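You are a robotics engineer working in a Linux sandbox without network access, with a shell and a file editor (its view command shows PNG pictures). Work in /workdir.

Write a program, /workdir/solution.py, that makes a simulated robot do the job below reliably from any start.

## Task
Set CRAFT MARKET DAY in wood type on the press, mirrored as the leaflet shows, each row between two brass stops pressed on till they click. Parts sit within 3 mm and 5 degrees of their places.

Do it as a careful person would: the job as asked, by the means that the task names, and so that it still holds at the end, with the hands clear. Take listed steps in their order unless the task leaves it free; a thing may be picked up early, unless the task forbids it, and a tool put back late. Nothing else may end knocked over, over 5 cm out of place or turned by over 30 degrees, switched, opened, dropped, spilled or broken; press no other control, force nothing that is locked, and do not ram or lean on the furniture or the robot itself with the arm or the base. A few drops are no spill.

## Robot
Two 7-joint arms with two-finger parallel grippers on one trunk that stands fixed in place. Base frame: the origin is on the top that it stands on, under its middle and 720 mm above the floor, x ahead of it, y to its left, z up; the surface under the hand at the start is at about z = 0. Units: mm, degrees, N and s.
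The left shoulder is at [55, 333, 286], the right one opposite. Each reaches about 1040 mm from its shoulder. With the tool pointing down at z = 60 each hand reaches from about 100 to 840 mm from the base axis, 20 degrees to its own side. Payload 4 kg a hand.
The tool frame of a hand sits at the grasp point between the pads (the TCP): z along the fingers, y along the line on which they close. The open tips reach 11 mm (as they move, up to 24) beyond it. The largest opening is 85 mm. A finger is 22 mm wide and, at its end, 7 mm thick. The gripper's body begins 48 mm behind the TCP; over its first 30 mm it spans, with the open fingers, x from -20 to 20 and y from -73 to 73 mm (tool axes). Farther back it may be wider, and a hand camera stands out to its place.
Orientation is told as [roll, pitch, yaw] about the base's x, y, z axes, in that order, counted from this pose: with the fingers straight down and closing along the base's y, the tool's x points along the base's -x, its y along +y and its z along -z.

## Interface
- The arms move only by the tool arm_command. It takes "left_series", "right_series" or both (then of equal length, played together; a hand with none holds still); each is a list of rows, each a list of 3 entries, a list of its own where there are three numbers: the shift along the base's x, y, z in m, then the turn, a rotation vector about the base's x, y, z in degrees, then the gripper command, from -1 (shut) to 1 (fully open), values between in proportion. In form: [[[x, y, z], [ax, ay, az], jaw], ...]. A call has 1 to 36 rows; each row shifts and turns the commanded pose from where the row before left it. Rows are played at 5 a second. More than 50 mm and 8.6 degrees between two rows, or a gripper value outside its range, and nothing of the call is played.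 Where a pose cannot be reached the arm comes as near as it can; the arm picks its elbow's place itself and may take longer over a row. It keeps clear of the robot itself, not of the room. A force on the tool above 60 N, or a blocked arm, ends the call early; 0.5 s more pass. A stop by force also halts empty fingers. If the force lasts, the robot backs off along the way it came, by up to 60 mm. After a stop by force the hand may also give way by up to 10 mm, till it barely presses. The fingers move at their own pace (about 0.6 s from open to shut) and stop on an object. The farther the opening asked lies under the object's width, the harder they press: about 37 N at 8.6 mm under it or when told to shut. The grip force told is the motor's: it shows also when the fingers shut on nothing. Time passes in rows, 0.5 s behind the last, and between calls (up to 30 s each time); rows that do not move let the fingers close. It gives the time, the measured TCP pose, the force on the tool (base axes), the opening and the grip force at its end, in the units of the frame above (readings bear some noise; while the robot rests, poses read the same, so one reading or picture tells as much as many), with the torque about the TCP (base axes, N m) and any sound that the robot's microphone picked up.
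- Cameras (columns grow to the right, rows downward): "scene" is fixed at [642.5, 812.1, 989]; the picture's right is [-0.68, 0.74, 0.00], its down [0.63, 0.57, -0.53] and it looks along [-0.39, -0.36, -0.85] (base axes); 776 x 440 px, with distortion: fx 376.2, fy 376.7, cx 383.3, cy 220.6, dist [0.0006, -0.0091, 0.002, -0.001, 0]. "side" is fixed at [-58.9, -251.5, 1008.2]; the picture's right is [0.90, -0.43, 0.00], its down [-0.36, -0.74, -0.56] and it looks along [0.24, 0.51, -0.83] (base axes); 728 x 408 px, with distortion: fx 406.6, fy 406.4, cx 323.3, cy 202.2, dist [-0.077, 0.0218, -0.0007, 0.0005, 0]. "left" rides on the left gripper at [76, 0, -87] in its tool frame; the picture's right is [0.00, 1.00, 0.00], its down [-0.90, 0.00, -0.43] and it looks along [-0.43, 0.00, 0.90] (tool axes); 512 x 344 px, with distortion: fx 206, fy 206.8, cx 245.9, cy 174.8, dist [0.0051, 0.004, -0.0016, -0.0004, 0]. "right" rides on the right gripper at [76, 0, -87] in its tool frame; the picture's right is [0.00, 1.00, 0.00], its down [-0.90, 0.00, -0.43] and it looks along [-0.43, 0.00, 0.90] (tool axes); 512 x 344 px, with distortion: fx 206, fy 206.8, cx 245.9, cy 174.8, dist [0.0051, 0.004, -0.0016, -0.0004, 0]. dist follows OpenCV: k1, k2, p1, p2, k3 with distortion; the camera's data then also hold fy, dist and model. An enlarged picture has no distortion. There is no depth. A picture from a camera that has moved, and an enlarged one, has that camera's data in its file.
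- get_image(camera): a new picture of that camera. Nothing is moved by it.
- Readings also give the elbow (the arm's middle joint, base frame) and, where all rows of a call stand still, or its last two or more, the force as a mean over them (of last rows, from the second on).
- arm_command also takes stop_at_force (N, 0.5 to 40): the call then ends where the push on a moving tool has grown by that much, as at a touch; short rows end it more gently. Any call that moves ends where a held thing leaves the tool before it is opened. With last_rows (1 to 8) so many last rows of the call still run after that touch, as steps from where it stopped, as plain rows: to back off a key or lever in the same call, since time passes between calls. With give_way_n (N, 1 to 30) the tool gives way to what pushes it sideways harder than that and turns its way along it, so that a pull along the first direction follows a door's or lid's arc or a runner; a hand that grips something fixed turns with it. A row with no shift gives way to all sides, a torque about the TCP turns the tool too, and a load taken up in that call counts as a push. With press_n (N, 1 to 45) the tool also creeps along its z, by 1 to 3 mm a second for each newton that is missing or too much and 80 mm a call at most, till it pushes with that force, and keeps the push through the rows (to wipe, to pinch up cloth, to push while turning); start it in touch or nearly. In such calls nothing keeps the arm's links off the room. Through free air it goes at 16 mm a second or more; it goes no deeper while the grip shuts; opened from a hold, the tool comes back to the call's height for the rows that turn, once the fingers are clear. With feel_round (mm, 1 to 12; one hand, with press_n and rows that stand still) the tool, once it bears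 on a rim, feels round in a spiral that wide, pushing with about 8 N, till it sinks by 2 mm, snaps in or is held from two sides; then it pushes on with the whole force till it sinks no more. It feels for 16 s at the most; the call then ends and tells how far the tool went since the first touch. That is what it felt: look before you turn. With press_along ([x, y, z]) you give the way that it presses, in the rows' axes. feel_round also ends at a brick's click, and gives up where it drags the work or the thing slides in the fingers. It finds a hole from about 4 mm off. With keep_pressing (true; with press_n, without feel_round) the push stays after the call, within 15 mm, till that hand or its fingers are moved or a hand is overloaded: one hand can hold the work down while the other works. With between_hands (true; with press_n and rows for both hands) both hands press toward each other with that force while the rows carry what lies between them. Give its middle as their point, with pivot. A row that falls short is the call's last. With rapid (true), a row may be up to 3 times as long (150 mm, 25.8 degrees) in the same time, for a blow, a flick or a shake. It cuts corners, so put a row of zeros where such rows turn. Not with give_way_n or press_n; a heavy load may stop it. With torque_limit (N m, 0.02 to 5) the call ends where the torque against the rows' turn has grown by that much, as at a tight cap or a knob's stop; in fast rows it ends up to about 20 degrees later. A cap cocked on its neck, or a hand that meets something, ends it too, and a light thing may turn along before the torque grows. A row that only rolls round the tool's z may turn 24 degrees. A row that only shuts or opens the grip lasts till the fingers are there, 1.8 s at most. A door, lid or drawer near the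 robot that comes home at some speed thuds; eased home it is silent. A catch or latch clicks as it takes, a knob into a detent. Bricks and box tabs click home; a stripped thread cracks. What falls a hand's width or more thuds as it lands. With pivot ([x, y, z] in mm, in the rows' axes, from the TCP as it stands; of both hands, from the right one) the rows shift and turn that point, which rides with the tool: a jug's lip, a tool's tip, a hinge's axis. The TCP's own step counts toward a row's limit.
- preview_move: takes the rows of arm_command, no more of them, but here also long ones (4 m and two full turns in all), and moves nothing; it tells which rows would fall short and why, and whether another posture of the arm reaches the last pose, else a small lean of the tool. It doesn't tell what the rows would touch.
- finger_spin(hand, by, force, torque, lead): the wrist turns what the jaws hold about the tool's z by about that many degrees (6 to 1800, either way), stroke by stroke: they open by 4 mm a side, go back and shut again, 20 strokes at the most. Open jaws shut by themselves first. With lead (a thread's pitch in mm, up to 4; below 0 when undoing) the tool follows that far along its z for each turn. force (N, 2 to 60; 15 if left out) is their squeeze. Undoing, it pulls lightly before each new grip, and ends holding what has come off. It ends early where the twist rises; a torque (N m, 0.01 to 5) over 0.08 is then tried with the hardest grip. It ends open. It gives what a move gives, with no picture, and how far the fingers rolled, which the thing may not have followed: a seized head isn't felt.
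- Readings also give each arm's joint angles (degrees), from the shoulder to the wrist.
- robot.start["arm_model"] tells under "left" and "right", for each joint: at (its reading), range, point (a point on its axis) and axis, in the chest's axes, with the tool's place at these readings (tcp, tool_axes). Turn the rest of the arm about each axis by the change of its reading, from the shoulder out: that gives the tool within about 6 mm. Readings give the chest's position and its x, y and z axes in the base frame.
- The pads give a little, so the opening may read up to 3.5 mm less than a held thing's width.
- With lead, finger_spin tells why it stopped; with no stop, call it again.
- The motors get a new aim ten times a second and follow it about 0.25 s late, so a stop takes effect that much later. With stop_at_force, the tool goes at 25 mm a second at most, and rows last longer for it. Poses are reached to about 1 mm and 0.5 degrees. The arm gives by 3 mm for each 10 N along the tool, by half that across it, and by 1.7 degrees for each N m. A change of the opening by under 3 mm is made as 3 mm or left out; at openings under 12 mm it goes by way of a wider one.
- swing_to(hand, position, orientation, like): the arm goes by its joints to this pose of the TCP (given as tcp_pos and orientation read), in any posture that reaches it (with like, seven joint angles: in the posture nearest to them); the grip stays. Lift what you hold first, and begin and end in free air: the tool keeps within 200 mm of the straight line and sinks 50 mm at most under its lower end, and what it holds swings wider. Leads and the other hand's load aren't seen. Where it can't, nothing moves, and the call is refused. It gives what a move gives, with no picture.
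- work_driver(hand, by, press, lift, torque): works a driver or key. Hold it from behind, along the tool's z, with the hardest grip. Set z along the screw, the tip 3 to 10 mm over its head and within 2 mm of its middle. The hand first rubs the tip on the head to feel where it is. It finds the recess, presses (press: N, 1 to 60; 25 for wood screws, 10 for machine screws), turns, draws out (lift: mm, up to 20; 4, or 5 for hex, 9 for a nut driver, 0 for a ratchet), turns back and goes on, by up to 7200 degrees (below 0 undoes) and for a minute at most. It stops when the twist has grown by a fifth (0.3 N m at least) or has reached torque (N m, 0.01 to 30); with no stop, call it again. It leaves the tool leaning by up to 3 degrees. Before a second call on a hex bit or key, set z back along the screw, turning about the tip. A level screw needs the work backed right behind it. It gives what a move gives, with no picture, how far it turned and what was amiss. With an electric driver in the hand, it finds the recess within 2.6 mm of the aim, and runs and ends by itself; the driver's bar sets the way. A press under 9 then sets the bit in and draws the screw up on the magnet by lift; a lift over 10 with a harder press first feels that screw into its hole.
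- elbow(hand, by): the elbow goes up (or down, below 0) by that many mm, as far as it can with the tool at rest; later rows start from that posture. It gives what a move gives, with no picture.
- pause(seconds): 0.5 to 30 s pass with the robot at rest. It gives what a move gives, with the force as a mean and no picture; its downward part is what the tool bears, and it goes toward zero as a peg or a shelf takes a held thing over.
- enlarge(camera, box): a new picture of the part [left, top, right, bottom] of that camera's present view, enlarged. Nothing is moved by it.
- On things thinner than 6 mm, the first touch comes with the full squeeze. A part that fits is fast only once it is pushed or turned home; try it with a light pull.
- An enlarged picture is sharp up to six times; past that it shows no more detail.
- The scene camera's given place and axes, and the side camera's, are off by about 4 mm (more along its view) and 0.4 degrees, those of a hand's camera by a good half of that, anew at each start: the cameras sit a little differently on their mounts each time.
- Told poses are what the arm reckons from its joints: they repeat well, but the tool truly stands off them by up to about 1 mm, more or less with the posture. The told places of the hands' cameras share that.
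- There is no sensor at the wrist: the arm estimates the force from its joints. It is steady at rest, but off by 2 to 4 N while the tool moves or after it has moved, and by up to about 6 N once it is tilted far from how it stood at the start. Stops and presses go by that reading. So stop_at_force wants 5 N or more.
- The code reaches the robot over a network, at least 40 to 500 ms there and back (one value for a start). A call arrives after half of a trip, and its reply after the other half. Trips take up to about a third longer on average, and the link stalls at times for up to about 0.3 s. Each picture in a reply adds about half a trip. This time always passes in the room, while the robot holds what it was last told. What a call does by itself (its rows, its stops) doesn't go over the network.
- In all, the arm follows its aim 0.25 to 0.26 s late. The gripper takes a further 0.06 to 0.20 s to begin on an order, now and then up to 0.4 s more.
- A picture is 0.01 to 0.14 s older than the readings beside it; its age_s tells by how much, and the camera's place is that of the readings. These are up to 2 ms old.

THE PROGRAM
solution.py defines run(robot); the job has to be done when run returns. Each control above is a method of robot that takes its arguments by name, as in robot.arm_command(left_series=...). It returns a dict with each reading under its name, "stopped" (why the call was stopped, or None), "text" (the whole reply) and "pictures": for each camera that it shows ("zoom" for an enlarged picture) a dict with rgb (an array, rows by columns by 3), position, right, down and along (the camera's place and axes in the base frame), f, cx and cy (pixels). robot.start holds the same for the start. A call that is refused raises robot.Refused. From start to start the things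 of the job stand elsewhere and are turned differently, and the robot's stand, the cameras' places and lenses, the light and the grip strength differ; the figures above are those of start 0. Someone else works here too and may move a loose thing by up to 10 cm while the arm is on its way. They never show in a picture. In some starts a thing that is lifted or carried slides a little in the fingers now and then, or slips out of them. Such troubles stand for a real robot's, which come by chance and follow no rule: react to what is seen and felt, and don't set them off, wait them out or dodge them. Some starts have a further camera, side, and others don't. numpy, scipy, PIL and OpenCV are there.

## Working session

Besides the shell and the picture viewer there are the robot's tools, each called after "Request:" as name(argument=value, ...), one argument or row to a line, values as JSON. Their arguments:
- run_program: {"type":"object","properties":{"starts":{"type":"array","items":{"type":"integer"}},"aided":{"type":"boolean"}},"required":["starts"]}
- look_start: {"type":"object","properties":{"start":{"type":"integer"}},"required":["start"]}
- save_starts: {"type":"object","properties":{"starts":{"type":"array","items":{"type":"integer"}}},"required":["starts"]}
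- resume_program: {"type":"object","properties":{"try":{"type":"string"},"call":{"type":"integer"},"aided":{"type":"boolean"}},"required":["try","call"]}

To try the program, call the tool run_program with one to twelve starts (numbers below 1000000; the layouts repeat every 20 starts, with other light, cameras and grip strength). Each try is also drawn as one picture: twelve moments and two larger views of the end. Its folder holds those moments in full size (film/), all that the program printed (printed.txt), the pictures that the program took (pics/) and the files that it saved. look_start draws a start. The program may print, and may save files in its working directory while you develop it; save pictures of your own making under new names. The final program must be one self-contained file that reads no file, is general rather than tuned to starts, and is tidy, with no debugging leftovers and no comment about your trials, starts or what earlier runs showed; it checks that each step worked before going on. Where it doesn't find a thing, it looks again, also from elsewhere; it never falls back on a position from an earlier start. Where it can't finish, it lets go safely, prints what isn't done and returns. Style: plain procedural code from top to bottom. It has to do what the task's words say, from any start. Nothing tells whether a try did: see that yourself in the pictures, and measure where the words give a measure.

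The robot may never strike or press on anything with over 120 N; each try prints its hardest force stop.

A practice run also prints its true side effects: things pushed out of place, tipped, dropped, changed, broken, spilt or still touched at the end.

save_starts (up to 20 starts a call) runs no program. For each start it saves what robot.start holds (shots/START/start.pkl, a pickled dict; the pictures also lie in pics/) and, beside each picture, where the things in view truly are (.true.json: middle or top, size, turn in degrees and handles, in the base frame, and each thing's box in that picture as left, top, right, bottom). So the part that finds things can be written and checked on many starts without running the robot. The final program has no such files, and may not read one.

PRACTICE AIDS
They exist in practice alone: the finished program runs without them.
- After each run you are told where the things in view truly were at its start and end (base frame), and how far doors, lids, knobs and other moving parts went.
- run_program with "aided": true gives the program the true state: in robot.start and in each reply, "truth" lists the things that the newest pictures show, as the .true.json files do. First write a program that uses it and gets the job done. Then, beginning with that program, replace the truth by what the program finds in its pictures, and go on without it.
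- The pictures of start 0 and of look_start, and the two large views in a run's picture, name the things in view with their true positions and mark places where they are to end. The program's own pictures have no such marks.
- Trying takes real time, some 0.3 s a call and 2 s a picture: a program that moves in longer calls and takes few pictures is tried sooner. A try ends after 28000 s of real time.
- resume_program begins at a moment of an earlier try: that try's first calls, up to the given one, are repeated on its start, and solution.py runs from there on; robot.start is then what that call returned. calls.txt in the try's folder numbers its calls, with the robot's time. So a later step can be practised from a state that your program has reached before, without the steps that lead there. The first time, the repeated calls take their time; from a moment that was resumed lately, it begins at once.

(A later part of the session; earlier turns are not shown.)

View /workdir/dev/a.png

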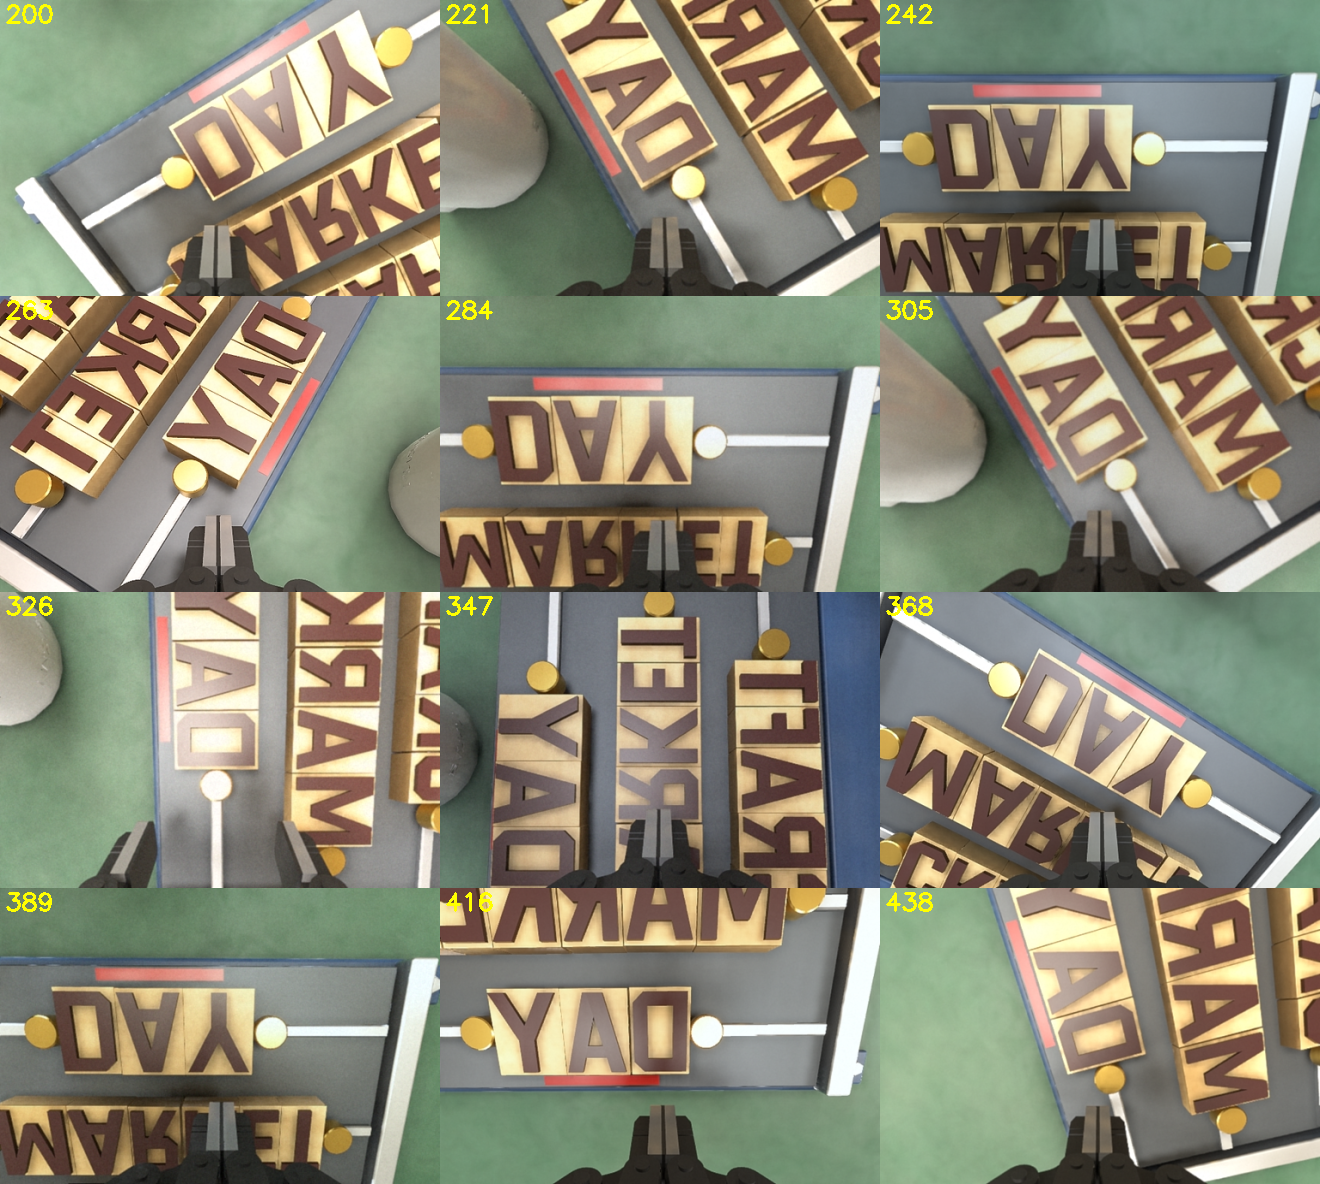

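Request:
run_program(
  starts=[510,531,552,573,594,615,637,659,676,698,721,744],
)

```text
start 510: the program ran to its end; ended at 1143 s after 773 calls; force stops 0; side effects: none; picture: runs/050_start510/film.png
truly, at the start (base frame, mm): wooden letter c middle [167.0, 772.0, 12.0], turned -84.0 degrees; wooden letter r middle [387.0, -86.0, 12.0], turned -102.0 degrees; wooden letter a middle [364.0, 723.0, 12.0], turned 53.0 degrees; wooden letter f middle [107.0, -114.0, 12.0], turned -114.0 degrees; wooden letter t middle [210.0, 671.0, 12.0], turned -62.0 degrees; wooden letter m middle [207.0, -15.0, 12.0], turned -115.0 degrees; wooden letter a middle [319.0, 796.0, 12.0], turned -106.0 degrees; wooden letter r middle [307.0, -38.0, 12.0], turned -93.0 degrees; wooden letter k middle [284.0, 692.0, 12.0], turned -90.0 degrees; wooden letter e middle [445.0, 43.0, 12.0], turned -120.0 degrees; wooden letter t middle [364.0, 655.0, 12.0], turned -106.0 degrees; wooden letter d middle [177.0, 61.0, 12.0], turned -96.0 degrees; wooden letter a middle [93.0, 107.0, 12.0], turned 61.0 degrees; wooden letter y middle [83.0, 630.0, 12.0], turned -115.0 degrees; brass stop middle [231.0, 123.0, 7.0], turned -115.0 degrees; brass stop middle [299.0, 142.0, 7.0], turned -85.0 degrees
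truly, at the end (base frame, mm): wooden letter c middle [362.0, 286.0, 32.0], turned -90.0 degrees; wooden letter r middle [362.0, 318.0, 32.0], turned -90.0 degrees; wooden letter a middle [362.0, 355.0, 32.0], turned -90.0 degrees; wooden letter f middle [362.0, 387.0, 32.0], turned -90.0 degrees; wooden letter t middle [362.0, 415.0, 32.0], turned -90.0 degrees; wooden letter m middle [290.0, 266.0, 32.0], turned -90.0 degrees; wooden letter a middle [218.0, 346.0, 32.0], turned -90.0 degrees; wooden letter r middle [290.0, 346.0, 32.0], turned -90.0 degrees; wooden letter k middle [290.0, 381.0, 32.0], turned -90.0 degrees; wooden letter e middle [290.0, 414.0, 32.0], turned -90.0 degrees; wooden letter t middle [290.0, 442.0, 32.0], turned -90.0 degrees; wooden letter d middle [218.0, 309.0, 32.0], turned -90.0 degrees; wooden letter a middle [290.0, 309.0, 32.0], turned -90.0 degrees; wooden letter y middle [218.0, 386.0, 32.0], turned -90.0 degrees; brass stop middle [290.0, 233.0, 32.0], turned -71.0 degrees; brass stop middle [218.0, 281.0, 32.0], turned -131.0 degrees

start 531: the program ran to its end; ended at 10460 s after 5260 calls; force stops 0; side effects: wk stop6 on the floor; picture: runs/050_start531/film.png
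truly, at the start (base frame, mm): wooden letter c middle [155.0, 824.0, 12.0], turned 132.0 degrees; wooden letter r middle [340.0, -120.0, 12.0], turned -99.0 degrees; wooden letter a middle [413.0, 583.0, 12.0], turned -79.0 degrees; wooden letter f middle [144.0, -75.0, 12.0], turned -91.0 degrees; wooden letter t middle [238.0, 746.0, 12.0], turned -120.0 degrees; wooden letter m middle [139.0, -4.0, 12.0], turned -103.0 degrees; wooden letter a middle [330.0, 810.0, 12.0], turned -89.0 degrees; wooden letter r middle [315.0, -60.0, 12.0], turned -88.0 degrees; wooden letter k middle [398.0, 725.0, 12.0], turned -104.0 degrees; wooden letter e middle [447.0, 94.0, 12.0], turned -83.0 degrees; wooden letter t middle [317.0, 657.0, 12.0], turned -116.0 degrees; wooden letter d middle [218.0, 33.0, 12.0], turned -11.0 degrees; wooden letter a middle [271.0, 136.0, 12.0], turned -101.0 degrees; wooden letter y middle [90.0, 617.0, 12.0], turned -58.0 degrees; brass stop middle [159.0, 122.0, 7.0], turned -102.0 degrees; brass stop middle [385.0, 85.0, 7.0], turned 43.0 degrees
truly, at the end (base frame, mm): wooden letter c middle [362.0, 285.0, 32.0], turned -90.0 degrees; wooden letter r middle [362.0, 319.0, 32.0], turned -90.0 degrees; wooden letter a middle [362.0, 355.0, 32.0], turned -90.0 degrees; wooden letter f middle [362.0, 387.0, 32.0], turned -89.0 degrees; wooden letter t middle [290.0, 442.0, 32.0], turned -91.0 degrees; wooden letter m middle [290.0, 266.0, 32.0], turned -90.0 degrees; wooden letter a middle [218.0, 346.0, 32.0], turned -90.0 degrees; wooden letter r middle [290.0, 346.0, 32.0], turned -90.0 degrees; wooden letter k middle [290.0, 381.0, 32.0], turned -90.0 degrees; wooden letter e middle [290.0, 413.0, 32.0], turned -90.0 degrees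; wooden letter t middle [362.0, 415.0, 32.0], turned -90.0 degrees; wooden letter d middle [218.0, 309.0, 32.0], turned -90.0 degrees; wooden letter a middle [290.0, 310.0, 32.0], turned -90.0 degrees; wooden letter y middle [218.0, 388.0, 32.0], turned -90.0 degrees; brass stop middle [290.0, 233.0, 32.0], turned -147.0 degrees; brass stop middle [362.0, 260.0, 32.0], turned 28.0 degrees
Gave up: Trouble("the left stop of DAY can't be found or reached")
Not done: the left stop of DAY

start 552: the program ran to its end; ended at 1114 s after 772 calls; force stops 0; side effects: none; picture: runs/050_start552/film.png
truly, at the start (base frame, mm): wooden letter c middle [51.0, 714.0, 12.0], turned -93.0 degrees; wooden letter r middle [363.0, -145.0, 12.0], turned -77.0 degrees; wooden letter a middle [370.0, 573.0, 12.0], turned -8.0 degrees; wooden letter f middle [197.0, -190.0, 12.0], turned -77.0 degrees; wooden letter t middle [134.0, 635.0, 12.0], turned -90.0 degrees; wooden letter m middle [100.0, -59.0, 12.0], turned 64.0 degrees; wooden letter a middle [296.0, 729.0, 12.0], turned 79.0 degrees; wooden letter r middle [227.0, -87.0, 12.0], turned -74.0 degrees; wooden letter k middle [270.0, 645.0, 12.0], turned -101.0 degrees; wooden letter e middle [319.0, -38.0, 12.0], turned -76.0 degrees; wooden letter t middle [240.0, 586.0, 12.0], turned -87.0 degrees; wooden letter d middle [200.0, -17.0, 12.0], turned -87.0 degrees; wooden letter a middle [160.0, 62.0, 12.0], turned -87.0 degrees; wooden letter y middle [48.0, 573.0, 12.0], turned -116.0 degrees; brass stop middle [75.0, 93.0, 7.0], turned -128.0 degrees; brass stop middle [223.0, 76.0, 7.0], turned -54.0 degrees
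truly, at the end (base frame, mm): wooden letter c middle [312.0, 236.0, 32.0], turned -90.0 degrees; wooden letter r middle [312.0, 268.0, 32.0], turned -90.0 degrees; wooden letter a middle [240.0, 260.0, 32.0], turned -90.0 degrees; wooden letter f middle [312.0, 338.0, 32.0], turned -90.0 degrees; wooden letter t middle [240.0, 391.0, 32.0], turned -90.0 degrees; wooden letter m middle [240.0, 216.0, 32.0], turned -90.0 degrees; wooden letter a middle [168.0, 296.0, 32.0], turned -90.0 degrees; wooden letter r middle [240.0, 296.0, 32.0], turned -90.0 degrees; wooden letter k middle [240.0, 331.0, 32.0], turned -90.0 degrees; wooden letter e middle [240.0, 363.0, 32.0], turned -90.0 degrees; wooden letter t middle [312.0, 365.0, 32.0], turned -90.0 degrees; wooden letter d middle [168.0, 259.0, 32.0], turned -90.0 degrees; wooden letter a middle [312.0, 306.0, 32.0], turned -90.0 degrees; wooden letter y middle [168.0, 336.0, 32.0], turned -90.0 degrees; brass stop middle [168.0, 231.0, 32.0], turned 126.0 degrees; brass stop middle [240.0, 183.0, 32.0], turned -81.0 degrees

start 573: the program ran to its end; ended at 802 s after 653 calls; force stops 0; side effects: none; picture: runs/050_start573/film.png
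truly, at the start (base frame, mm): wooden letter c middle [164.0, 777.0, 12.0], turned -114.0 degrees; wooden letter r middle [277.0, -145.0, 12.0], turned -65.0 degrees; wooden letter a middle [387.0, 665.0, 12.0], turned -53.0 degrees; wooden letter f middle [156.0, -148.0, 12.0], turned -87.0 degrees; wooden letter t middle [209.0, 626.0, 12.0], turned -39.0 degrees; wooden letter m middle [180.0, -56.0, 12.0], turned -86.0 degrees; wooden letter a middle [362.0, 746.0, 12.0], turned -67.0 degrees; wooden letter r middle [302.0, -82.0, 12.0], turned -101.0 degrees; wooden letter k middle [298.0, 661.0, 12.0], turned -112.0 degrees; wooden letter e middle [437.0, -3.0, 12.0], turned -25.0 degrees; wooden letter t middle [260.0, 551.0, 12.0], turned -92.0 degrees; wooden letter d middle [252.0, 12.0, 12.0], turned -71.0 degrees; wooden letter a middle [112.0, 27.0, 12.0], turned -91.0 degrees; wooden letter y middle [84.0, 571.0, 12.0], turned -52.0 degrees; brass stop middle [123.0, 78.0, 7.0], turned -89.0 degrees; brass stop middle [268.0, 99.0, 7.0], turned -90.0 degrees
truly, at the end (base frame, mm): wooden letter c middle [362.0, 235.0, 32.0], turned -90.0 degrees; wooden letter r middle [290.0, 295.0, 32.0], turned -90.0 degrees; wooden letter a middle [362.0, 306.0, 32.0], turned -90.0 degrees; wooden letter f middle [362.0, 338.0, 32.0], turned -90.0 degrees; wooden letter t middle [362.0, 365.0, 32.0], turned -90.0 degrees; wooden letter m middle [290.0, 216.0, 32.0], turned -90.0 degrees; wooden letter a middle [290.0, 259.0, 32.0], turned -90.0 degrees; wooden letter r middle [362.0, 269.0, 32.0], turned -90.0 degrees; wooden letter k middle [290.0, 332.0, 32.0], turned -90.0 degrees; wooden letter e middle [290.0, 364.0, 32.0], turned -90.0 degrees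; wooden letter t middle [290.0, 393.0, 32.0], turned -90.0 degrees; wooden letter d middle [218.0, 259.0, 32.0], turned -90.0 degrees; wooden letter a middle [218.0, 297.0, 32.0], turned -90.0 degrees; wooden letter y middle [218.0, 338.0, 32.0], turned -90.0 degrees; brass stop middle [290.0, 183.0, 32.0], turned -59.0 degrees; brass stop middle [362.0, 210.0, 32.0], turned -105.0 degrees

start 594: the program ran to its end; ended at 924 s after 746 calls; force stops 0; side effects: none; picture: runs/050_start594/film.png
truly, at the start (base frame, mm): wooden letter c middle [280.0, 709.0, 12.0], turned -63.0 degrees; wooden letter r middle [275.0, -137.0, 12.0], turned -64.0 degrees; wooden letter a middle [360.0, 711.0, 12.0], turned -65.0 degrees; wooden letter f middle [129.0, -70.0, 12.0], turned -87.0 degrees; wooden letter t middle [133.0, 707.0, 12.0], turned -177.0 degrees; wooden letter m middle [122.0, 37.0, 12.0], turned -96.0 degrees; wooden letter a middle [380.0, 781.0, 12.0], turned 85.0 degrees; wooden letter r middle [272.0, 3.0, 12.0], turned -104.0 degrees; wooden letter k middle [211.0, 638.0, 12.0], turned -100.0 degrees; wooden letter e middle [426.0, 3.0, 12.0], turned -90.0 degrees; wooden letter t middle [282.0, 631.0, 12.0], turned -96.0 degrees; wooden letter d middle [248.0, 63.0, 12.0], turned -91.0 degrees; wooden letter a middle [94.0, 151.0, 12.0], turned -99.0 degrees; wooden letter y middle [76.0, 606.0, 12.0], turned -84.0 degrees; brass stop middle [203.0, 118.0, 7.0], turned -58.0 degrees; brass stop middle [295.0, 122.0, 7.0], turned -101.0 degrees
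truly, at the end (base frame, mm): wooden letter c middle [362.0, 285.0, 32.0], turned -90.0 degrees; wooden letter r middle [290.0, 344.0, 32.0], turned -90.0 degrees; wooden letter a middle [362.0, 354.0, 32.0], turned -90.0 degrees; wooden letter f middle [362.0, 387.0, 32.0], turned -90.0 degrees; wooden letter t middle [362.0, 414.0, 32.0], turned -90.0 degrees; wooden letter m middle [290.0, 266.0, 32.0], turned -90.0 degrees; wooden letter a middle [218.0, 346.0, 32.0], turned -90.0 degrees; wooden letter r middle [362.0, 318.0, 32.0], turned -90.0 degrees; wooden letter k middle [290.0, 381.0, 32.0], turned -90.0 degrees; wooden letter e middle [290.0, 413.0, 32.0], turned -90.0 degrees; wooden letter t middle [290.0, 442.0, 32.0], turned -90.0 degrees; wooden letter d middle [218.0, 309.0, 32.0], turned -90.0 degrees; wooden letter a middle [290.0, 308.0, 32.0], turned -90.0 degrees; wooden letter y middle [218.0, 386.0, 32.0], turned -90.0 degrees; brass stop middle [362.0, 260.0, 32.0], turned -118.0 degrees; brass stop middle [218.0, 281.0, 32.0], turned -101.0 degrees

start 615: the program ran to its end; ended at 1254 s after 845 calls; force stops 0; side effects: none; picture: runs/050_start615/film.png
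truly, at the start (base frame, mm): wooden letter c middle [60.0, 689.0, 12.0], turned 97.0 degrees; wooden letter r middle [312.0, -182.0, 12.0], turned -52.0 degrees; wooden letter a middle [357.0, 601.0, 12.0], turned -49.0 degrees; wooden letter f middle [88.0, -175.0, 12.0], turned -97.0 degrees; wooden letter t middle [23.0, 590.0, 12.0], turned 164.0 degrees; wooden letter m middle [116.0, -81.0, 12.0], turned -86.0 degrees; wooden letter a middle [366.0, 690.0, 12.0], turned -64.0 degrees; wooden letter r middle [253.0, -110.0, 12.0], turned -107.0 degrees; wooden letter k middle [242.0, 669.0, 12.0], turned -79.0 degrees; wooden letter e middle [339.0, -31.0, 12.0], turned -62.0 degrees; wooden letter t middle [239.0, 580.0, 12.0], turned -98.0 degrees; wooden letter d middle [253.0, 9.0, 12.0], turned -174.0 degrees; wooden letter a middle [128.0, -4.0, 12.0], turned -66.0 degrees; wooden letter y middle [152.0, 592.0, 12.0], turned -84.0 degrees; brass stop middle [79.0, 117.0, 7.0], turned -58.0 degrees; brass stop middle [239.0, 70.0, 7.0], turned -88.0 degrees
truly, at the end (base frame, mm): wooden letter c middle [312.0, 235.0, 32.0], turned -90.0 degrees; wooden letter r middle [312.0, 269.0, 32.0], turned -90.0 degrees; wooden letter a middle [312.0, 305.0, 32.0], turned -90.0 degrees; wooden letter f middle [312.0, 337.0, 32.0], turned -90.0 degrees; wooden letter t middle [240.0, 392.0, 32.0], turned -90.0 degrees; wooden letter m middle [240.0, 216.0, 32.0], turned -90.0 degrees; wooden letter a middle [240.0, 258.0, 32.0], turned -90.0 degrees; wooden letter r middle [240.0, 295.0, 32.0], turned -90.0 degrees; wooden letter k middle [240.0, 331.0, 32.0], turned -90.0 degrees; wooden letter e middle [240.0, 364.0, 32.0], turned -90.0 degrees; wooden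 letter t middle [312.0, 364.0, 32.0], turned -90.0 degrees; wooden letter d middle [168.0, 259.0, 32.0], turned -90.0 degrees; wooden letter a middle [168.0, 296.0, 32.0], turned -90.0 degrees; wooden letter y middle [168.0, 336.0, 32.0], turned -90.0 degrees; brass stop middle [168.0, 231.0, 32.0], turned 166.0 degrees; brass stop middle [312.0, 210.0, 32.0], turned -133.0 degrees

start 637: the program ran to its end; ended at 998 s after 786 calls; force stops 0; side effects: none; picture: runs/050_start637/film.png
truly, at the start (base frame, mm): wooden letter c middle [64.0, 747.0, 12.0], turned -76.0 degrees; wooden letter r middle [261.0, -133.0, 12.0], turned 59.0 degrees; wooden letter a middle [344.0, 633.0, 12.0], turned -106.0 degrees; wooden letter f middle [150.0, -145.0, 12.0], turned -89.0 degrees; wooden letter t middle [60.0, 552.0, 12.0], turned -85.0 degrees; wooden letter m middle [79.0, -93.0, 12.0], turned -86.0 degrees; wooden letter a middle [296.0, 738.0, 12.0], turned -94.0 degrees; wooden letter r middle [178.0, -75.0, 12.0], turned -101.0 degrees; wooden letter k middle [158.0, 575.0, 12.0], turned 144.0 degrees; wooden letter e middle [436.0, 78.0, 12.0], turned -102.0 degrees; wooden letter t middle [249.0, 609.0, 12.0], turned -82.0 degrees; wooden letter d middle [206.0, 9.0, 12.0], turned -55.0 degrees; wooden letter a middle [124.0, 21.0, 12.0], turned -75.0 degrees; wooden letter y middle [79.0, 611.0, 12.0], turned -71.0 degrees; brass stop middle [135.0, 76.0, 7.0], turned 81.0 degrees; brass stop middle [340.0, 83.0, 7.0], turned -92.0 degrees
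truly, at the end (base frame, mm): wooden letter c middle [312.0, 236.0, 32.0], turned -90.0 degrees; wooden letter r middle [312.0, 268.0, 32.0], turned -89.0 degrees; wooden letter a middle [168.0, 296.0, 32.0], turned -90.0 degrees; wooden letter f middle [312.0, 337.0, 32.0], turned -90.0 degrees; wooden letter t middle [240.0, 392.0, 32.0], turned -90.0 degrees; wooden letter m middle [240.0, 216.0, 32.0], turned -90.0 degrees; wooden letter a middle [312.0, 304.0, 32.0], turned -89.0 degrees; wooden letter r middle [240.0, 295.0, 32.0], turned -90.0 degrees; wooden letter k middle [240.0, 331.0, 32.0], turned -90.0 degrees; wooden letter e middle [240.0, 363.0, 32.0], turned -90.0 degrees; wooden letter t middle [312.0, 364.0, 32.0], turned -90.0 degrees; wooden letter d middle [168.0, 259.0, 32.0], turned -90.0 degrees; wooden letter a middle [240.0, 258.0, 32.0], turned -90.0 degrees; wooden letter y middle [168.0, 337.0, 32.0], turned -90.0 degrees; brass stop middle [168.0, 231.0, 32.0], turned 111.0 degrees; brass stop middle [240.0, 183.0, 32.0], turned -107.0 degrees

start 659: the program ran to its end; ended at 947 s after 749 calls; force stops 0; side effects: none; picture: runs/050_start659/film.png
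truly, at the start (base frame, mm): wooden letter c middle [128.0, 743.0, 12.0], turned -180.0 degrees; wooden letter r middle [320.0, -93.0, 12.0], turned -98.0 degrees; wooden letter a middle [376.0, 668.0, 12.0], turned -14.0 degrees; wooden letter f middle [329.0, -37.0, 12.0], turned -104.0 degrees; wooden letter t middle [287.0, 730.0, 12.0], turned -74.0 degrees; wooden letter m middle [88.0, -23.0, 12.0], turned 163.0 degrees; wooden letter a middle [313.0, 817.0, 12.0], turned -159.0 degrees; wooden letter r middle [211.0, -30.0, 12.0], turned -45.0 degrees; wooden letter k middle [181.0, 644.0, 12.0], turned -104.0 degrees; wooden letter e middle [450.0, 3.0, 12.0], turned -103.0 degrees; wooden letter t middle [261.0, 650.0, 12.0], turned -75.0 degrees; wooden letter d middle [188.0, 95.0, 12.0], turned -102.0 degrees; wooden letter a middle [101.0, 180.0, 12.0], turned -83.0 degrees; wooden letter y middle [82.0, 528.0, 12.0], turned -102.0 degrees; brass stop middle [131.0, 261.0, 7.0], turned -40.0 degrees; brass stop middle [405.0, 111.0, 7.0], turned -82.0 degrees
truly, at the end (base frame, mm): wooden letter c middle [362.0, 285.0, 32.0], turned -90.0 degrees; wooden letter r middle [290.0, 346.0, 32.0], turned -90.0 degrees; wooden letter a middle [362.0, 354.0, 32.0], turned -90.0 degrees; wooden letter f middle [362.0, 386.0, 32.0], turned -90.0 degrees; wooden letter t middle [290.0, 442.0, 32.0], turned -90.0 degrees; wooden letter m middle [290.0, 266.0, 32.0], turned -90.0 degrees; wooden letter a middle [218.0, 347.0, 32.0], turned -90.0 degrees; wooden letter r middle [362.0, 317.0, 32.0], turned -90.0 degrees; wooden letter k middle [290.0, 381.0, 32.0], turned -90.0 degrees; wooden letter e middle [290.0, 414.0, 32.0], turned -90.0 degrees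; wooden letter t middle [362.0, 415.0, 32.0], turned -90.0 degrees; wooden letter d middle [218.0, 310.0, 32.0], turned -90.0 degrees; wooden letter a middle [290.0, 309.0, 32.0], turned -90.0 degrees; wooden letter y middle [218.0, 387.0, 32.0], turned -90.0 degrees; brass stop middle [362.0, 260.0, 32.0], turned -55.0 degrees; brass stop middle [218.0, 281.0, 32.0], turned -127.0 degrees

start 676: the program ran to its end; ended at 1034 s after 806 calls; force stops 0; side effects: none; picture: runs/050_start676/film.png
truly, at the start (base frame, mm): wooden letter c middle [686.0, 187.0, 12.0], turned 170.0 degrees; wooden letter r middle [-122.0, -30.0, 12.0], turned -143.0 degrees; wooden letter a middle [655.0, -56.0, 12.0], turned -121.0 degrees; wooden letter f middle [-84.0, 136.0, 12.0], turned 178.0 degrees; wooden letter t middle [777.0, 17.0, 12.0], turned -171.0 degrees; wooden letter m middle [88.0, 155.0, 12.0], turned 171.0 degrees; wooden letter a middle [816.0, -69.0, 12.0], turned -177.0 degrees; wooden letter r middle [-12.0, 120.0, 12.0], turned -157.0 degrees; wooden letter k middle [739.0, -69.0, 12.0], turned 48.0 degrees; wooden letter e middle [78.0, -185.0, 12.0], turned 168.0 degrees; wooden letter t middle [669.0, 78.0, 12.0], turned -175.0 degrees; wooden letter d middle [96.0, -5.0, 12.0], turned 138.0 degrees; wooden letter a middle [71.0, 80.0, 12.0], turned -51.0 degrees; wooden letter y middle [594.0, 199.0, 12.0], turned 179.0 degrees; brass stop middle [166.0, 167.0, 7.0], turned -164.0 degrees; brass stop middle [150.0, 51.0, 7.0], turned 180.0 degrees
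truly, at the end (base frame, mm): wooden letter c middle [286.0, -62.0, 32.0], turned 180.0 degrees; wooden letter r middle [345.0, 10.0, 32.0], turned -180.0 degrees; wooden letter a middle [356.0, -62.0, 32.0], turned 180.0 degrees; wooden letter f middle [388.0, -62.0, 32.0], turned 180.0 degrees; wooden letter t middle [442.0, 10.0, 32.0], turned -180.0 degrees; wooden letter m middle [266.0, 10.0, 32.0], turned 180.0 degrees; wooden letter a middle [347.0, 82.0, 32.0], turned -180.0 degrees; wooden letter r middle [319.0, -62.0, 32.0], turned 180.0 degrees; wooden letter k middle [381.0, 10.0, 32.0], turned -180.0 degrees; wooden letter e middle [413.0, 10.0, 32.0], turned 180.0 degrees; wooden letter t middle [415.0, -62.0, 32.0], turned 180.0 degrees; wooden letter d middle [309.0, 82.0, 32.0], turned -180.0 degrees; wooden letter a middle [309.0, 10.0, 32.0], turned 180.0 degrees; wooden letter y middle [388.0, 82.0, 32.0], turned 180.0 degrees; brass stop middle [233.0, 10.0, 32.0], turned 60.0 degrees; brass stop middle [281.0, 82.0, 32.0], turned 180.0 degrees

start 698: the program ran to its end; ended at 1119 s after 860 calls; force stops 0; side effects: none; picture: runs/050_start698/film.png
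truly, at the start (base frame, mm): wooden letter c middle [817.0, 112.0, 12.0], turned 161.0 degrees; wooden letter r middle [-55.0, -101.0, 12.0], turned -163.0 degrees; wooden letter a middle [582.0, 19.0, 12.0], turned 176.0 degrees; wooden letter f middle [-123.0, 12.0, 12.0], turned 163.0 degrees; wooden letter t middle [745.0, 83.0, 12.0], turned -105.0 degrees; wooden letter m middle [-20.0, 187.0, 12.0], turned 166.0 degrees; wooden letter a middle [821.0, -61.0, 12.0], turned 161.0 degrees; wooden letter r middle [-33.0, 112.0, 12.0], turned 164.0 degrees; wooden letter k middle [753.0, 1.0, 12.0], turned 165.0 degrees; wooden letter e middle [40.0, -87.0, 12.0], turned 93.0 degrees; wooden letter t middle [593.0, 113.0, 12.0], turned -163.0 degrees; wooden letter d middle [126.0, -29.0, 12.0], turned 171.0 degrees; wooden letter a middle [62.0, 167.0, 12.0], turned -172.0 degrees; wooden letter y middle [633.0, 215.0, 12.0], turned 166.0 degrees; brass stop middle [138.0, 184.0, 7.0], turned 143.0 degrees; brass stop middle [140.0, -91.0, 7.0], turned -153.0 degrees
truly, at the end (base frame, mm): wooden letter c middle [286.0, -62.0, 32.0], turned -180.0 degrees; wooden letter r middle [345.0, 10.0, 32.0], turned -180.0 degrees; wooden letter a middle [355.0, -62.0, 32.0], turned -180.0 degrees; wooden letter f middle [387.0, -62.0, 32.0], turned -180.0 degrees; wooden letter t middle [443.0, 10.0, 32.0], turned -180.0 degrees; wooden letter m middle [266.0, 10.0, 32.0], turned -180.0 degrees; wooden letter a middle [347.0, 82.0, 32.0], turned -180.0 degrees; wooden letter r middle [318.0, -62.0, 32.0], turned -180.0 degrees; wooden letter k middle [380.0, 10.0, 32.0], turned -180.0 degrees; wooden letter e middle [413.0, 10.0, 32.0], turned -180.0 degrees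; wooden letter t middle [415.0, -62.0, 32.0], turned 180.0 degrees; wooden letter d middle [309.0, 82.0, 32.0], turned 180.0 degrees; wooden letter a middle [309.0, 10.0, 32.0], turned 180.0 degrees; wooden letter y middle [388.0, 82.0, 32.0], turned -180.0 degrees; brass stop middle [440.0, -62.0, 32.0], turned 99.0 degrees; brass stop middle [260.0, -62.0, 32.0], turned -62.0 degrees

start 721: the program ran to its end; ended at 992 s after 751 calls; force stops 0; side effects: none; picture: runs/050_start721/film.png
truly, at the start (base frame, mm): wooden letter c middle [31.0, 657.0, 12.0], turned -109.0 degrees; wooden letter r middle [241.0, -167.0, 12.0], turned -57.0 degrees; wooden letter a middle [309.0, 669.0, 12.0], turned -62.0 degrees; wooden letter f middle [115.0, -161.0, 12.0], turned -93.0 degrees; wooden letter t middle [31.0, 565.0, 12.0], turned -101.0 degrees; wooden letter m middle [72.0, -93.0, 12.0], turned -65.0 degrees; wooden letter a middle [326.0, 753.0, 12.0], turned -90.0 degrees; wooden letter r middle [297.0, -90.0, 12.0], turned 156.0 degrees; wooden letter k middle [230.0, 693.0, 12.0], turned -70.0 degrees; wooden letter e middle [446.0, 66.0, 12.0], turned -129.0 degrees; wooden letter t middle [312.0, 589.0, 12.0], turned -127.0 degrees; wooden letter d middle [214.0, -9.0, 12.0], turned -83.0 degrees; wooden letter a middle [107.0, 38.0, 12.0], turned -97.0 degrees; wooden letter y middle [131.0, 607.0, 12.0], turned -85.0 degrees; brass stop middle [179.0, 82.0, 7.0], turned -104.0 degrees; brass stop middle [226.0, 93.0, 7.0], turned -93.0 degrees
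truly, at the end (base frame, mm): wooden letter c middle [312.0, 235.0, 32.0], turned -90.0 degrees; wooden letter r middle [240.0, 296.0, 32.0], turned -90.0 degrees; wooden letter a middle [312.0, 304.0, 32.0], turned -90.0 degrees; wooden letter f middle [312.0, 337.0, 32.0], turned -90.0 degrees; wooden letter t middle [240.0, 392.0, 32.0], turned -90.0 degrees; wooden letter m middle [240.0, 216.0, 32.0], turned -90.0 degrees; wooden letter a middle [168.0, 296.0, 32.0], turned -90.0 degrees; wooden letter r middle [312.0, 268.0, 32.0], turned -90.0 degrees; wooden letter k middle [240.0, 331.0, 32.0], turned -90.0 degrees; wooden letter e middle [240.0, 364.0, 32.0], turned -90.0 degrees; wooden letter t middle [312.0, 365.0, 32.0], turned -90.0 degrees; wooden letter d middle [168.0, 259.0, 32.0], turned -90.0 degrees; wooden letter a middle [240.0, 259.0, 32.0], turned -90.0 degrees; wooden letter y middle [168.0, 336.0, 32.0], turned -90.0 degrees; brass stop middle [168.0, 231.0, 32.0], turned -150.0 degrees; brass stop middle [240.0, 183.0, 32.0], turned -152.0 degrees

start 744: the program ran to its end; ended at 1199 s after 733 calls; force stops 0; side effects: none; picture: runs/050_start744/film.png
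truly, at the start (base frame, mm): wooden letter c middle [61.0, 766.0, 12.0], turned -161.0 degrees; wooden letter r middle [366.0, -29.0, 12.0], turned -68.0 degrees; wooden letter a middle [371.0, 670.0, 12.0], turned -106.0 degrees; wooden letter f middle [229.0, -57.0, 12.0], turned -60.0 degrees; wooden letter t middle [250.0, 702.0, 12.0], turned 127.0 degrees; wooden letter m middle [122.0, -41.0, 12.0], turned -66.0 degrees; wooden letter a middle [256.0, 810.0, 12.0], turned 43.0 degrees; wooden letter r middle [242.0, 45.0, 12.0], turned -167.0 degrees; wooden letter k middle [346.0, 734.0, 12.0], turned -80.0 degrees; wooden letter e middle [426.0, 40.0, 12.0], turned 15.0 degrees; wooden letter t middle [211.0, 637.0, 12.0], turned -95.0 degrees; wooden letter d middle [405.0, 116.0, 12.0], turned -74.0 degrees; wooden letter a middle [120.0, 64.0, 12.0], turned 119.0 degrees; wooden letter y middle [101.0, 615.0, 12.0], turned -95.0 degrees; brass stop middle [179.0, 124.0, 7.0], turned -74.0 degrees; brass stop middle [276.0, 109.0, 7.0], turned -123.0 degrees
truly, at the end (base frame, mm): wooden letter c middle [362.0, 285.0, 32.0], turned -90.0 degrees; wooden letter r middle [362.0, 318.0, 32.0], turned -90.0 degrees; wooden letter a middle [218.0, 346.0, 32.0], turned -90.0 degrees; wooden letter f middle [362.0, 386.0, 32.0], turned -90.0 degrees; wooden letter t middle [362.0, 414.0, 32.0], turned -90.0 degrees; wooden letter m middle [290.0, 266.0, 32.0], turned -90.0 degrees; wooden letter a middle [362.0, 354.0, 32.0], turned -90.0 degrees; wooden letter r middle [290.0, 346.0, 32.0], turned -90.0 degrees; wooden letter k middle [290.0, 381.0, 32.0], turned -90.0 degrees; wooden letter e middle [290.0, 413.0, 32.0], turned -90.0 degrees;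 wooden letter t middle [290.0, 442.0, 32.0], turned -90.0 degrees; wooden letter d middle [218.0, 309.0, 32.0], turned -90.0 degrees; wooden letter a middle [290.0, 309.0, 32.0], turned -90.0 degrees; wooden letter y middle [218.0, 386.0, 32.0], turned -90.0 degrees; brass stop middle [290.0, 233.0, 32.0], turned -58.0 degrees; brass stop middle [362.0, 260.0, 32.0], turned -60.0 degrees
```

```bash
cd /workdir; for s in 510 531 552 573 594 615 637 659 676 698 721 744; do echo -n "$s: "; grep -c pause runs/050_start$s/calls.txt; done; grep -n pause runs/050_start531/calls.txt | head; cat runs/050_start531/printed.txt | tail -20; ls runs/050_start531 | head
```

```text
510: 2
531: 4
552: 1
573: 0
594: 0
615: 1
637: 0
659: 0
676: 0
698: 1
721: 0
744: 1
193:193 359.6 s pause
267:267 491.5 s pause
479:479 838.8 s pause
806:806 1378.7 s pause
Gave up: Trouble("the left stop of DAY can't be found or reached")
Not done: the left stop of DAY
calls.txt
film
film.png
pics
printed.txt
solution.py
```

```bash
cd /workdir; wc -l src/*.py; cat build.sh; ls dev
```

```text
   210 src/s1_base.py
   241 src/s2_fit.py
   218 src/s3_find.py
   131 src/s3b_any.py
   301 src/s4_plan.py
   112 src/s5_move.py
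   147 src/s6_prep.py
   201 src/s7_track.py
   237 src/s8_grip.py
   329 src/s9_hand.py
   147 src/sa_main.py
  2274 total
#!/bin/bash
cd /workdir; cat src/s*.py "$@" > solution.py; python3 -m py_compile solution.py && wc -l solution.py
a.png
an.sh
an2.sh
an3.sh
any2.pkl
b.png
ba18.pkl
cal.pkl
col.pkl
col.py
col2.py
crop.py
e1.py
e2.py
e3.py
e4.py
e40.py
e41.py
e44.py
e45.py
e46.py
e5.py
ed.py
endsheet.py
f1.py
f10.py
f2.py
f3.py
f4.py
f5.py
f6.py
f7.py
f8.py
f9.py
flip.py
g1.py
g2.py
g3.py
g4.py
g5.py
g6.py
h1.py
h2.py
h3.py
h4.py
h5.py
hole.pkl
hole.py
hole2.py
hooks.py
ip.pkl
ip.py
ip2.py
k1.py
k2.py
k3.py
k4.py
k5.py
k6.py
k7.py
k8.py
kin.py
last.sh
lay.pkl
lay.py
lib.py
lib39.py
m1.py
m2.py
m3.py
m4.py
m5.py
m5b.py
m6.py
m7.py
m8.py
m9.py
m_left.png
m_right.png
m_scene.png
m_side.png
mast.py
mont.py
mot.py
n1.py
n2.py
n3.py
n4.py
n4_src.pkl
n4_src_034.pkl
n5.py
n6.py
n7.py
press0.pkl
r18.png
r5.png
rows.pkl
seat.py
show.py
sim.py
sol_024.py
stops.pkl
stops2.pkl
stops3.pkl
t1.py
t16.py
t17.py
t2.py
t3.py
t4.py
t5.py
t6.py
t7.py
t8.py
t_drop.py
t_lost.py
t_r1.py
t_r2.py
t_r3.py
t_resume.py
t_state.py
t_swing.py
unused.py
v1.py
v2.py
vis.py
way.npy
x1.py
x2.py
x3.py
x4.py
x5.py
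y21.png
y22.png
```

View /workdir/runs/050_start531/film.png

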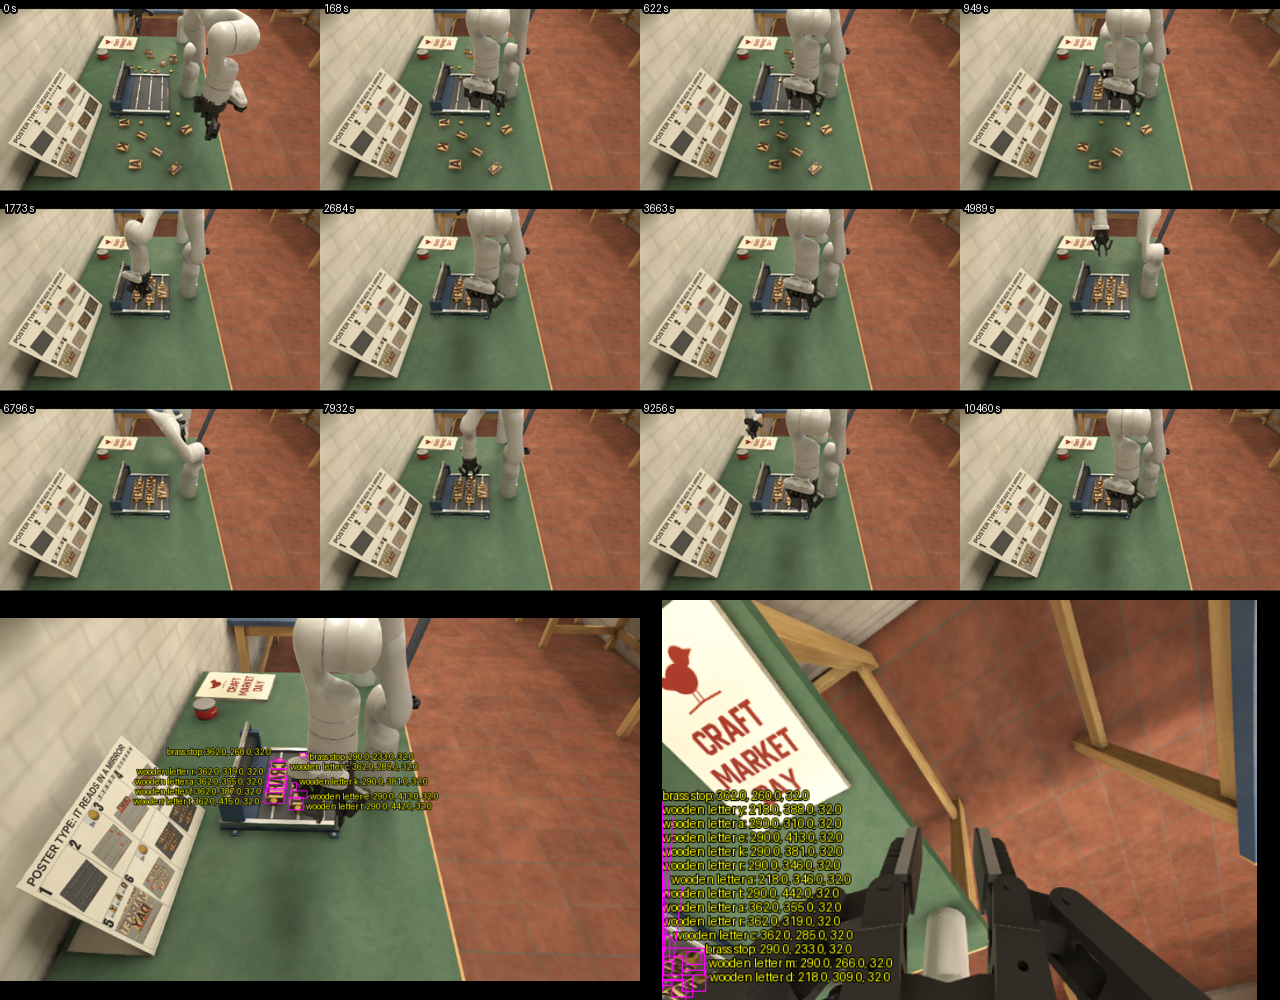

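```bash
cd /workdir; sed -n 780,860p runs/050_start531/calls.txt; ls runs/050_start531/pics | wc -l; ls runs/050_start531/pics | head -5; cat src/sa_main.py
```

```text
780 1336.3 s arm_command
781 1336.8 s enlarge
782 1337.8 s preview_move
783 1340.1 s arm_command
784 1340.6 s enlarge
785 1341.6 s preview_move
786 1345.3 s arm_command
787 1346.7 s arm_command
788 1347.2 s enlarge
789 1348.2 s preview_move
790 1352.0 s arm_command
791 1354.8 s arm_command
792 1355.3 s enlarge
793 1358.0 s arm_command
794 1358.5 s preview_move
795 1361.5 s arm_command
796 1364.6 s arm_command
797 1365.8 s arm_command
798 1366.4 s preview_move
799 1366.9 s enlarge
800 1368.6 s arm_command
801 1370.7 s arm_command
802 1372.1 s arm_command
803 1373.9 s arm_command
804 1374.5 s preview_move
805 1376.8 s arm_command
806 1378.7 s pause
807 1379.9 s arm_command
808 1381.6 s arm_command
809 1382.9 s arm_command
810 1383.5 s preview_move
811 1386.5 s arm_command
812 1387.7 s arm_command
813 1388.2 s enlarge
814 1389.1 s preview_move
815 1392.1 s arm_command
816 1395.2 s arm_command
817 1397.5 s arm_command
818 1398.2 s enlarge
819 1399.1 s preview_move
820 1402.0 s arm_command
821 1405.0 s arm_command
822 1408.0 s arm_command
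823 1411.0 s elbow
824 1411.5 s enlarge
825 1412.6 s preview_move
826 1416.6 s arm_command
827 1419.6 s arm_command
828 1422.9 s elbow
829 1424.3 s arm_command
830 1424.8 s enlarge
831 1426.0 s preview_move
832 1429.0 s arm_command
833 1429.5 s enlarge
834 1430.4 s preview_move
835 1434.2 s arm_command
836 1435.5 s arm_command
837 1436.0 s enlarge
838 1436.8 s preview_move
839 1440.1 s arm_command
840 1440.6 s enlarge
841 1441.9 s preview_move
842 1444.8 s arm_command
843 1447.8 s arm_command
844 1450.8 s arm_command
845 1453.9 s arm_command
846 1454.4 s enlarge
847 1455.2 s preview_move
848 1458.2 s arm_command
849 1461.2 s arm_command
850 1464.4 s arm_command
851 1465.5 s arm_command
852 1466.0 s preview_move
853 1469.0 s arm_command
854 1472.2 s arm_command
855 1472.7 s enlarge
856 1473.5 s preview_move
857 1476.8 s arm_command
858 1479.7 s arm_command
859 1481.9 s elbow
860 1482.4 s preview_move
1740
000_left.json
000_left.png
000_right.json
000_right.png
000_scene.json
# ---------------------------------------------------------------- the job

def steps_of(job):
    """The leaflet's steps: name, kind and goal of each part."""
    stops, letters = [], []
    for (word, _), (x, y) in zip(ROWS * 2, PINS):
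        name = f"the {'right' if x > 0 else 'left'} stop of {word}"
        stops.append(Record(name=name, kind=STOP, goal=job.press @ shift(x, y, STOP_SEAT)))
    for (word, _), (x, y) in zip(ROWS, PINS):
        x -= WIDTH[STOP] / 2 + PLAY
        for kind in word:
            goal = job.press @ shift(x - WIDTH[kind] / 2, y, BED)
            letters.append(Record(name=f"the {kind} of {word}", kind=kind, goal=goal))
            x -= WIDTH[kind] + PLAY
    return stops[:3] + letters + stops[3:]


def open_steps(job):
    return [step for step in job.steps if all(step.name != part.name for part in job.placed)]


def set_letters(job):
    return [part for part in job.placed if part.kind != STOP]


def take_back(job, part):
    """Counts a part that is not in its place as loose again, and with a letter all that follows in its row."""
    for other in list(job.placed):
        x, y, _ = (inv(part.goal) @ other.goal)[:3, 3]
        if other is part or (part.kind != STOP and abs(y) < 20 and x < 0):
            job.placed = [kept for kept in job.placed if kept is not other]
            job.loose.append(Record(kind=other.kind, pose=other.pose, range=np.inf))


def set_part(job, step, plan):
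    """Sets the held part and checks that it sits."""
    clicks = job.clicks
    place = deliver(job, plan)
    if place is None:
        return
    part = Record(**vars(step), pose=step.goal)
    job.placed.append(part)
    sits = first_astray(job, [part], look(job, plan.hand, centre_of(part), 1.2)) is None
    if sits and (step.kind != STOP or press_home(job, part, place, plan.hand, clicks)):
        job.shunned = []
        # All letters are looked over before the last stops close the rows, and again at the end.
        job.upset |= step is job.steps[-4] or not open_steps(job)
    else:
        shun(job, plan, plan.end)
        take_back(job, part)
        if job.upset and not sits:
            doubt(job, part)


def awkward_parts(job, kind=None):
    """The stray parts, and with them all loose parts of this kind."""
    return [part for part in job.loose if is_stray(part) or part.kind == kind]


def freeing_plan(job, kind):
    """A plan for an awkward part or for what lies in its way; where there is none, it is drawn out of its corner."""
    for _ in range(4):
        for part in awkward_parts(job):
            if part.kind == STOP and abs(lean_of(part.pose) - 90) < 45:
                look_at_end(job, part)
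        for plan_for, part in itertools.product((rescue_plan, clearing_plan), awkward_parts(job, kind)[::-1]):
            plan = plan_for(job, part)
            if plan is not None:
                return plan
        if not any(drag_out(job, part) for part in awkward_parts(job, kind)):
            break
    return None


def next_plan(job, step):
    """Stray parts are put right first; then the step's part is set, or laid down for a better grip."""
    for cornered in (None, step.kind, step.kind):
        if all(part.kind != step.kind for part in job.loose):
            look_for(job, step.kind, 60)
        plan = freeing_plan(job, cornered) or choose_plan(job, step.kind, step.goal)
        if plan is not None:
            return plan
        # A part for which there is no grip may lie otherwise than it seemed from afar.
        for part in [part for part in job.loose if part.kind == step.kind]:
            doubt(job, part)
    raise Trouble(f"{step.name} can't be found or reached")


def work_on(job, step):
    plan = next_plan(job, step)
    if not pick_up(job, plan):
        return
    if plan.final:
        set_part(job, step, plan)
    elif not lay_down(job, plan, plan.end) or lean_of(plan.end) > 45:
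        shun(job, plan, plan.end)
    if not free_hand(job):
        job.upset = True
        look_for(job, plan.kind, 20)


def get_ready(job):
    locate_press(job)
    job.steps = steps_of(job)
    survey(job)
    job.leaflet = find_leaflet(job.views, job.press)
    look_for_all(job, 8)


def look_over(job):
    """After an upset: finds what is missing and checks that the set letters are still in their places."""
    job.upset = False
    look_for_all(job, 4)
    part = first_astray(job, set_letters(job))
    if part:
        take_back(job, part)


def set_type(job):
    tries = collections.Counter()
    while open_steps(job):
        step = open_steps(job)[0]
        tries[step.name] += 1
        if tries[step.name] > 40:
            raise Trouble(f"{step.name} does not go into its place")
        if tries[step.name] % 10 == 0:
            survey(job)
            look_for_all(job, 8)
        work_on(job, step)
        if job.upset and not awkward_parts(job):
            look_over(job)


def run(robot):
    job = new_job(robot)
    try:
        get_ready(job)
        set_type(job)
    except Exception as trouble:
        print("Gave up:", repr(trouble))
        print("Not done:", ", ".join(step.name for step in open_steps(job)) or "the whole job")
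    try:
        free_hand(job)
        for hand in HANDS:
            park(job, hand)
    except Exception as trouble:
        print("The hands could not be taken away:", repr(trouble))
```

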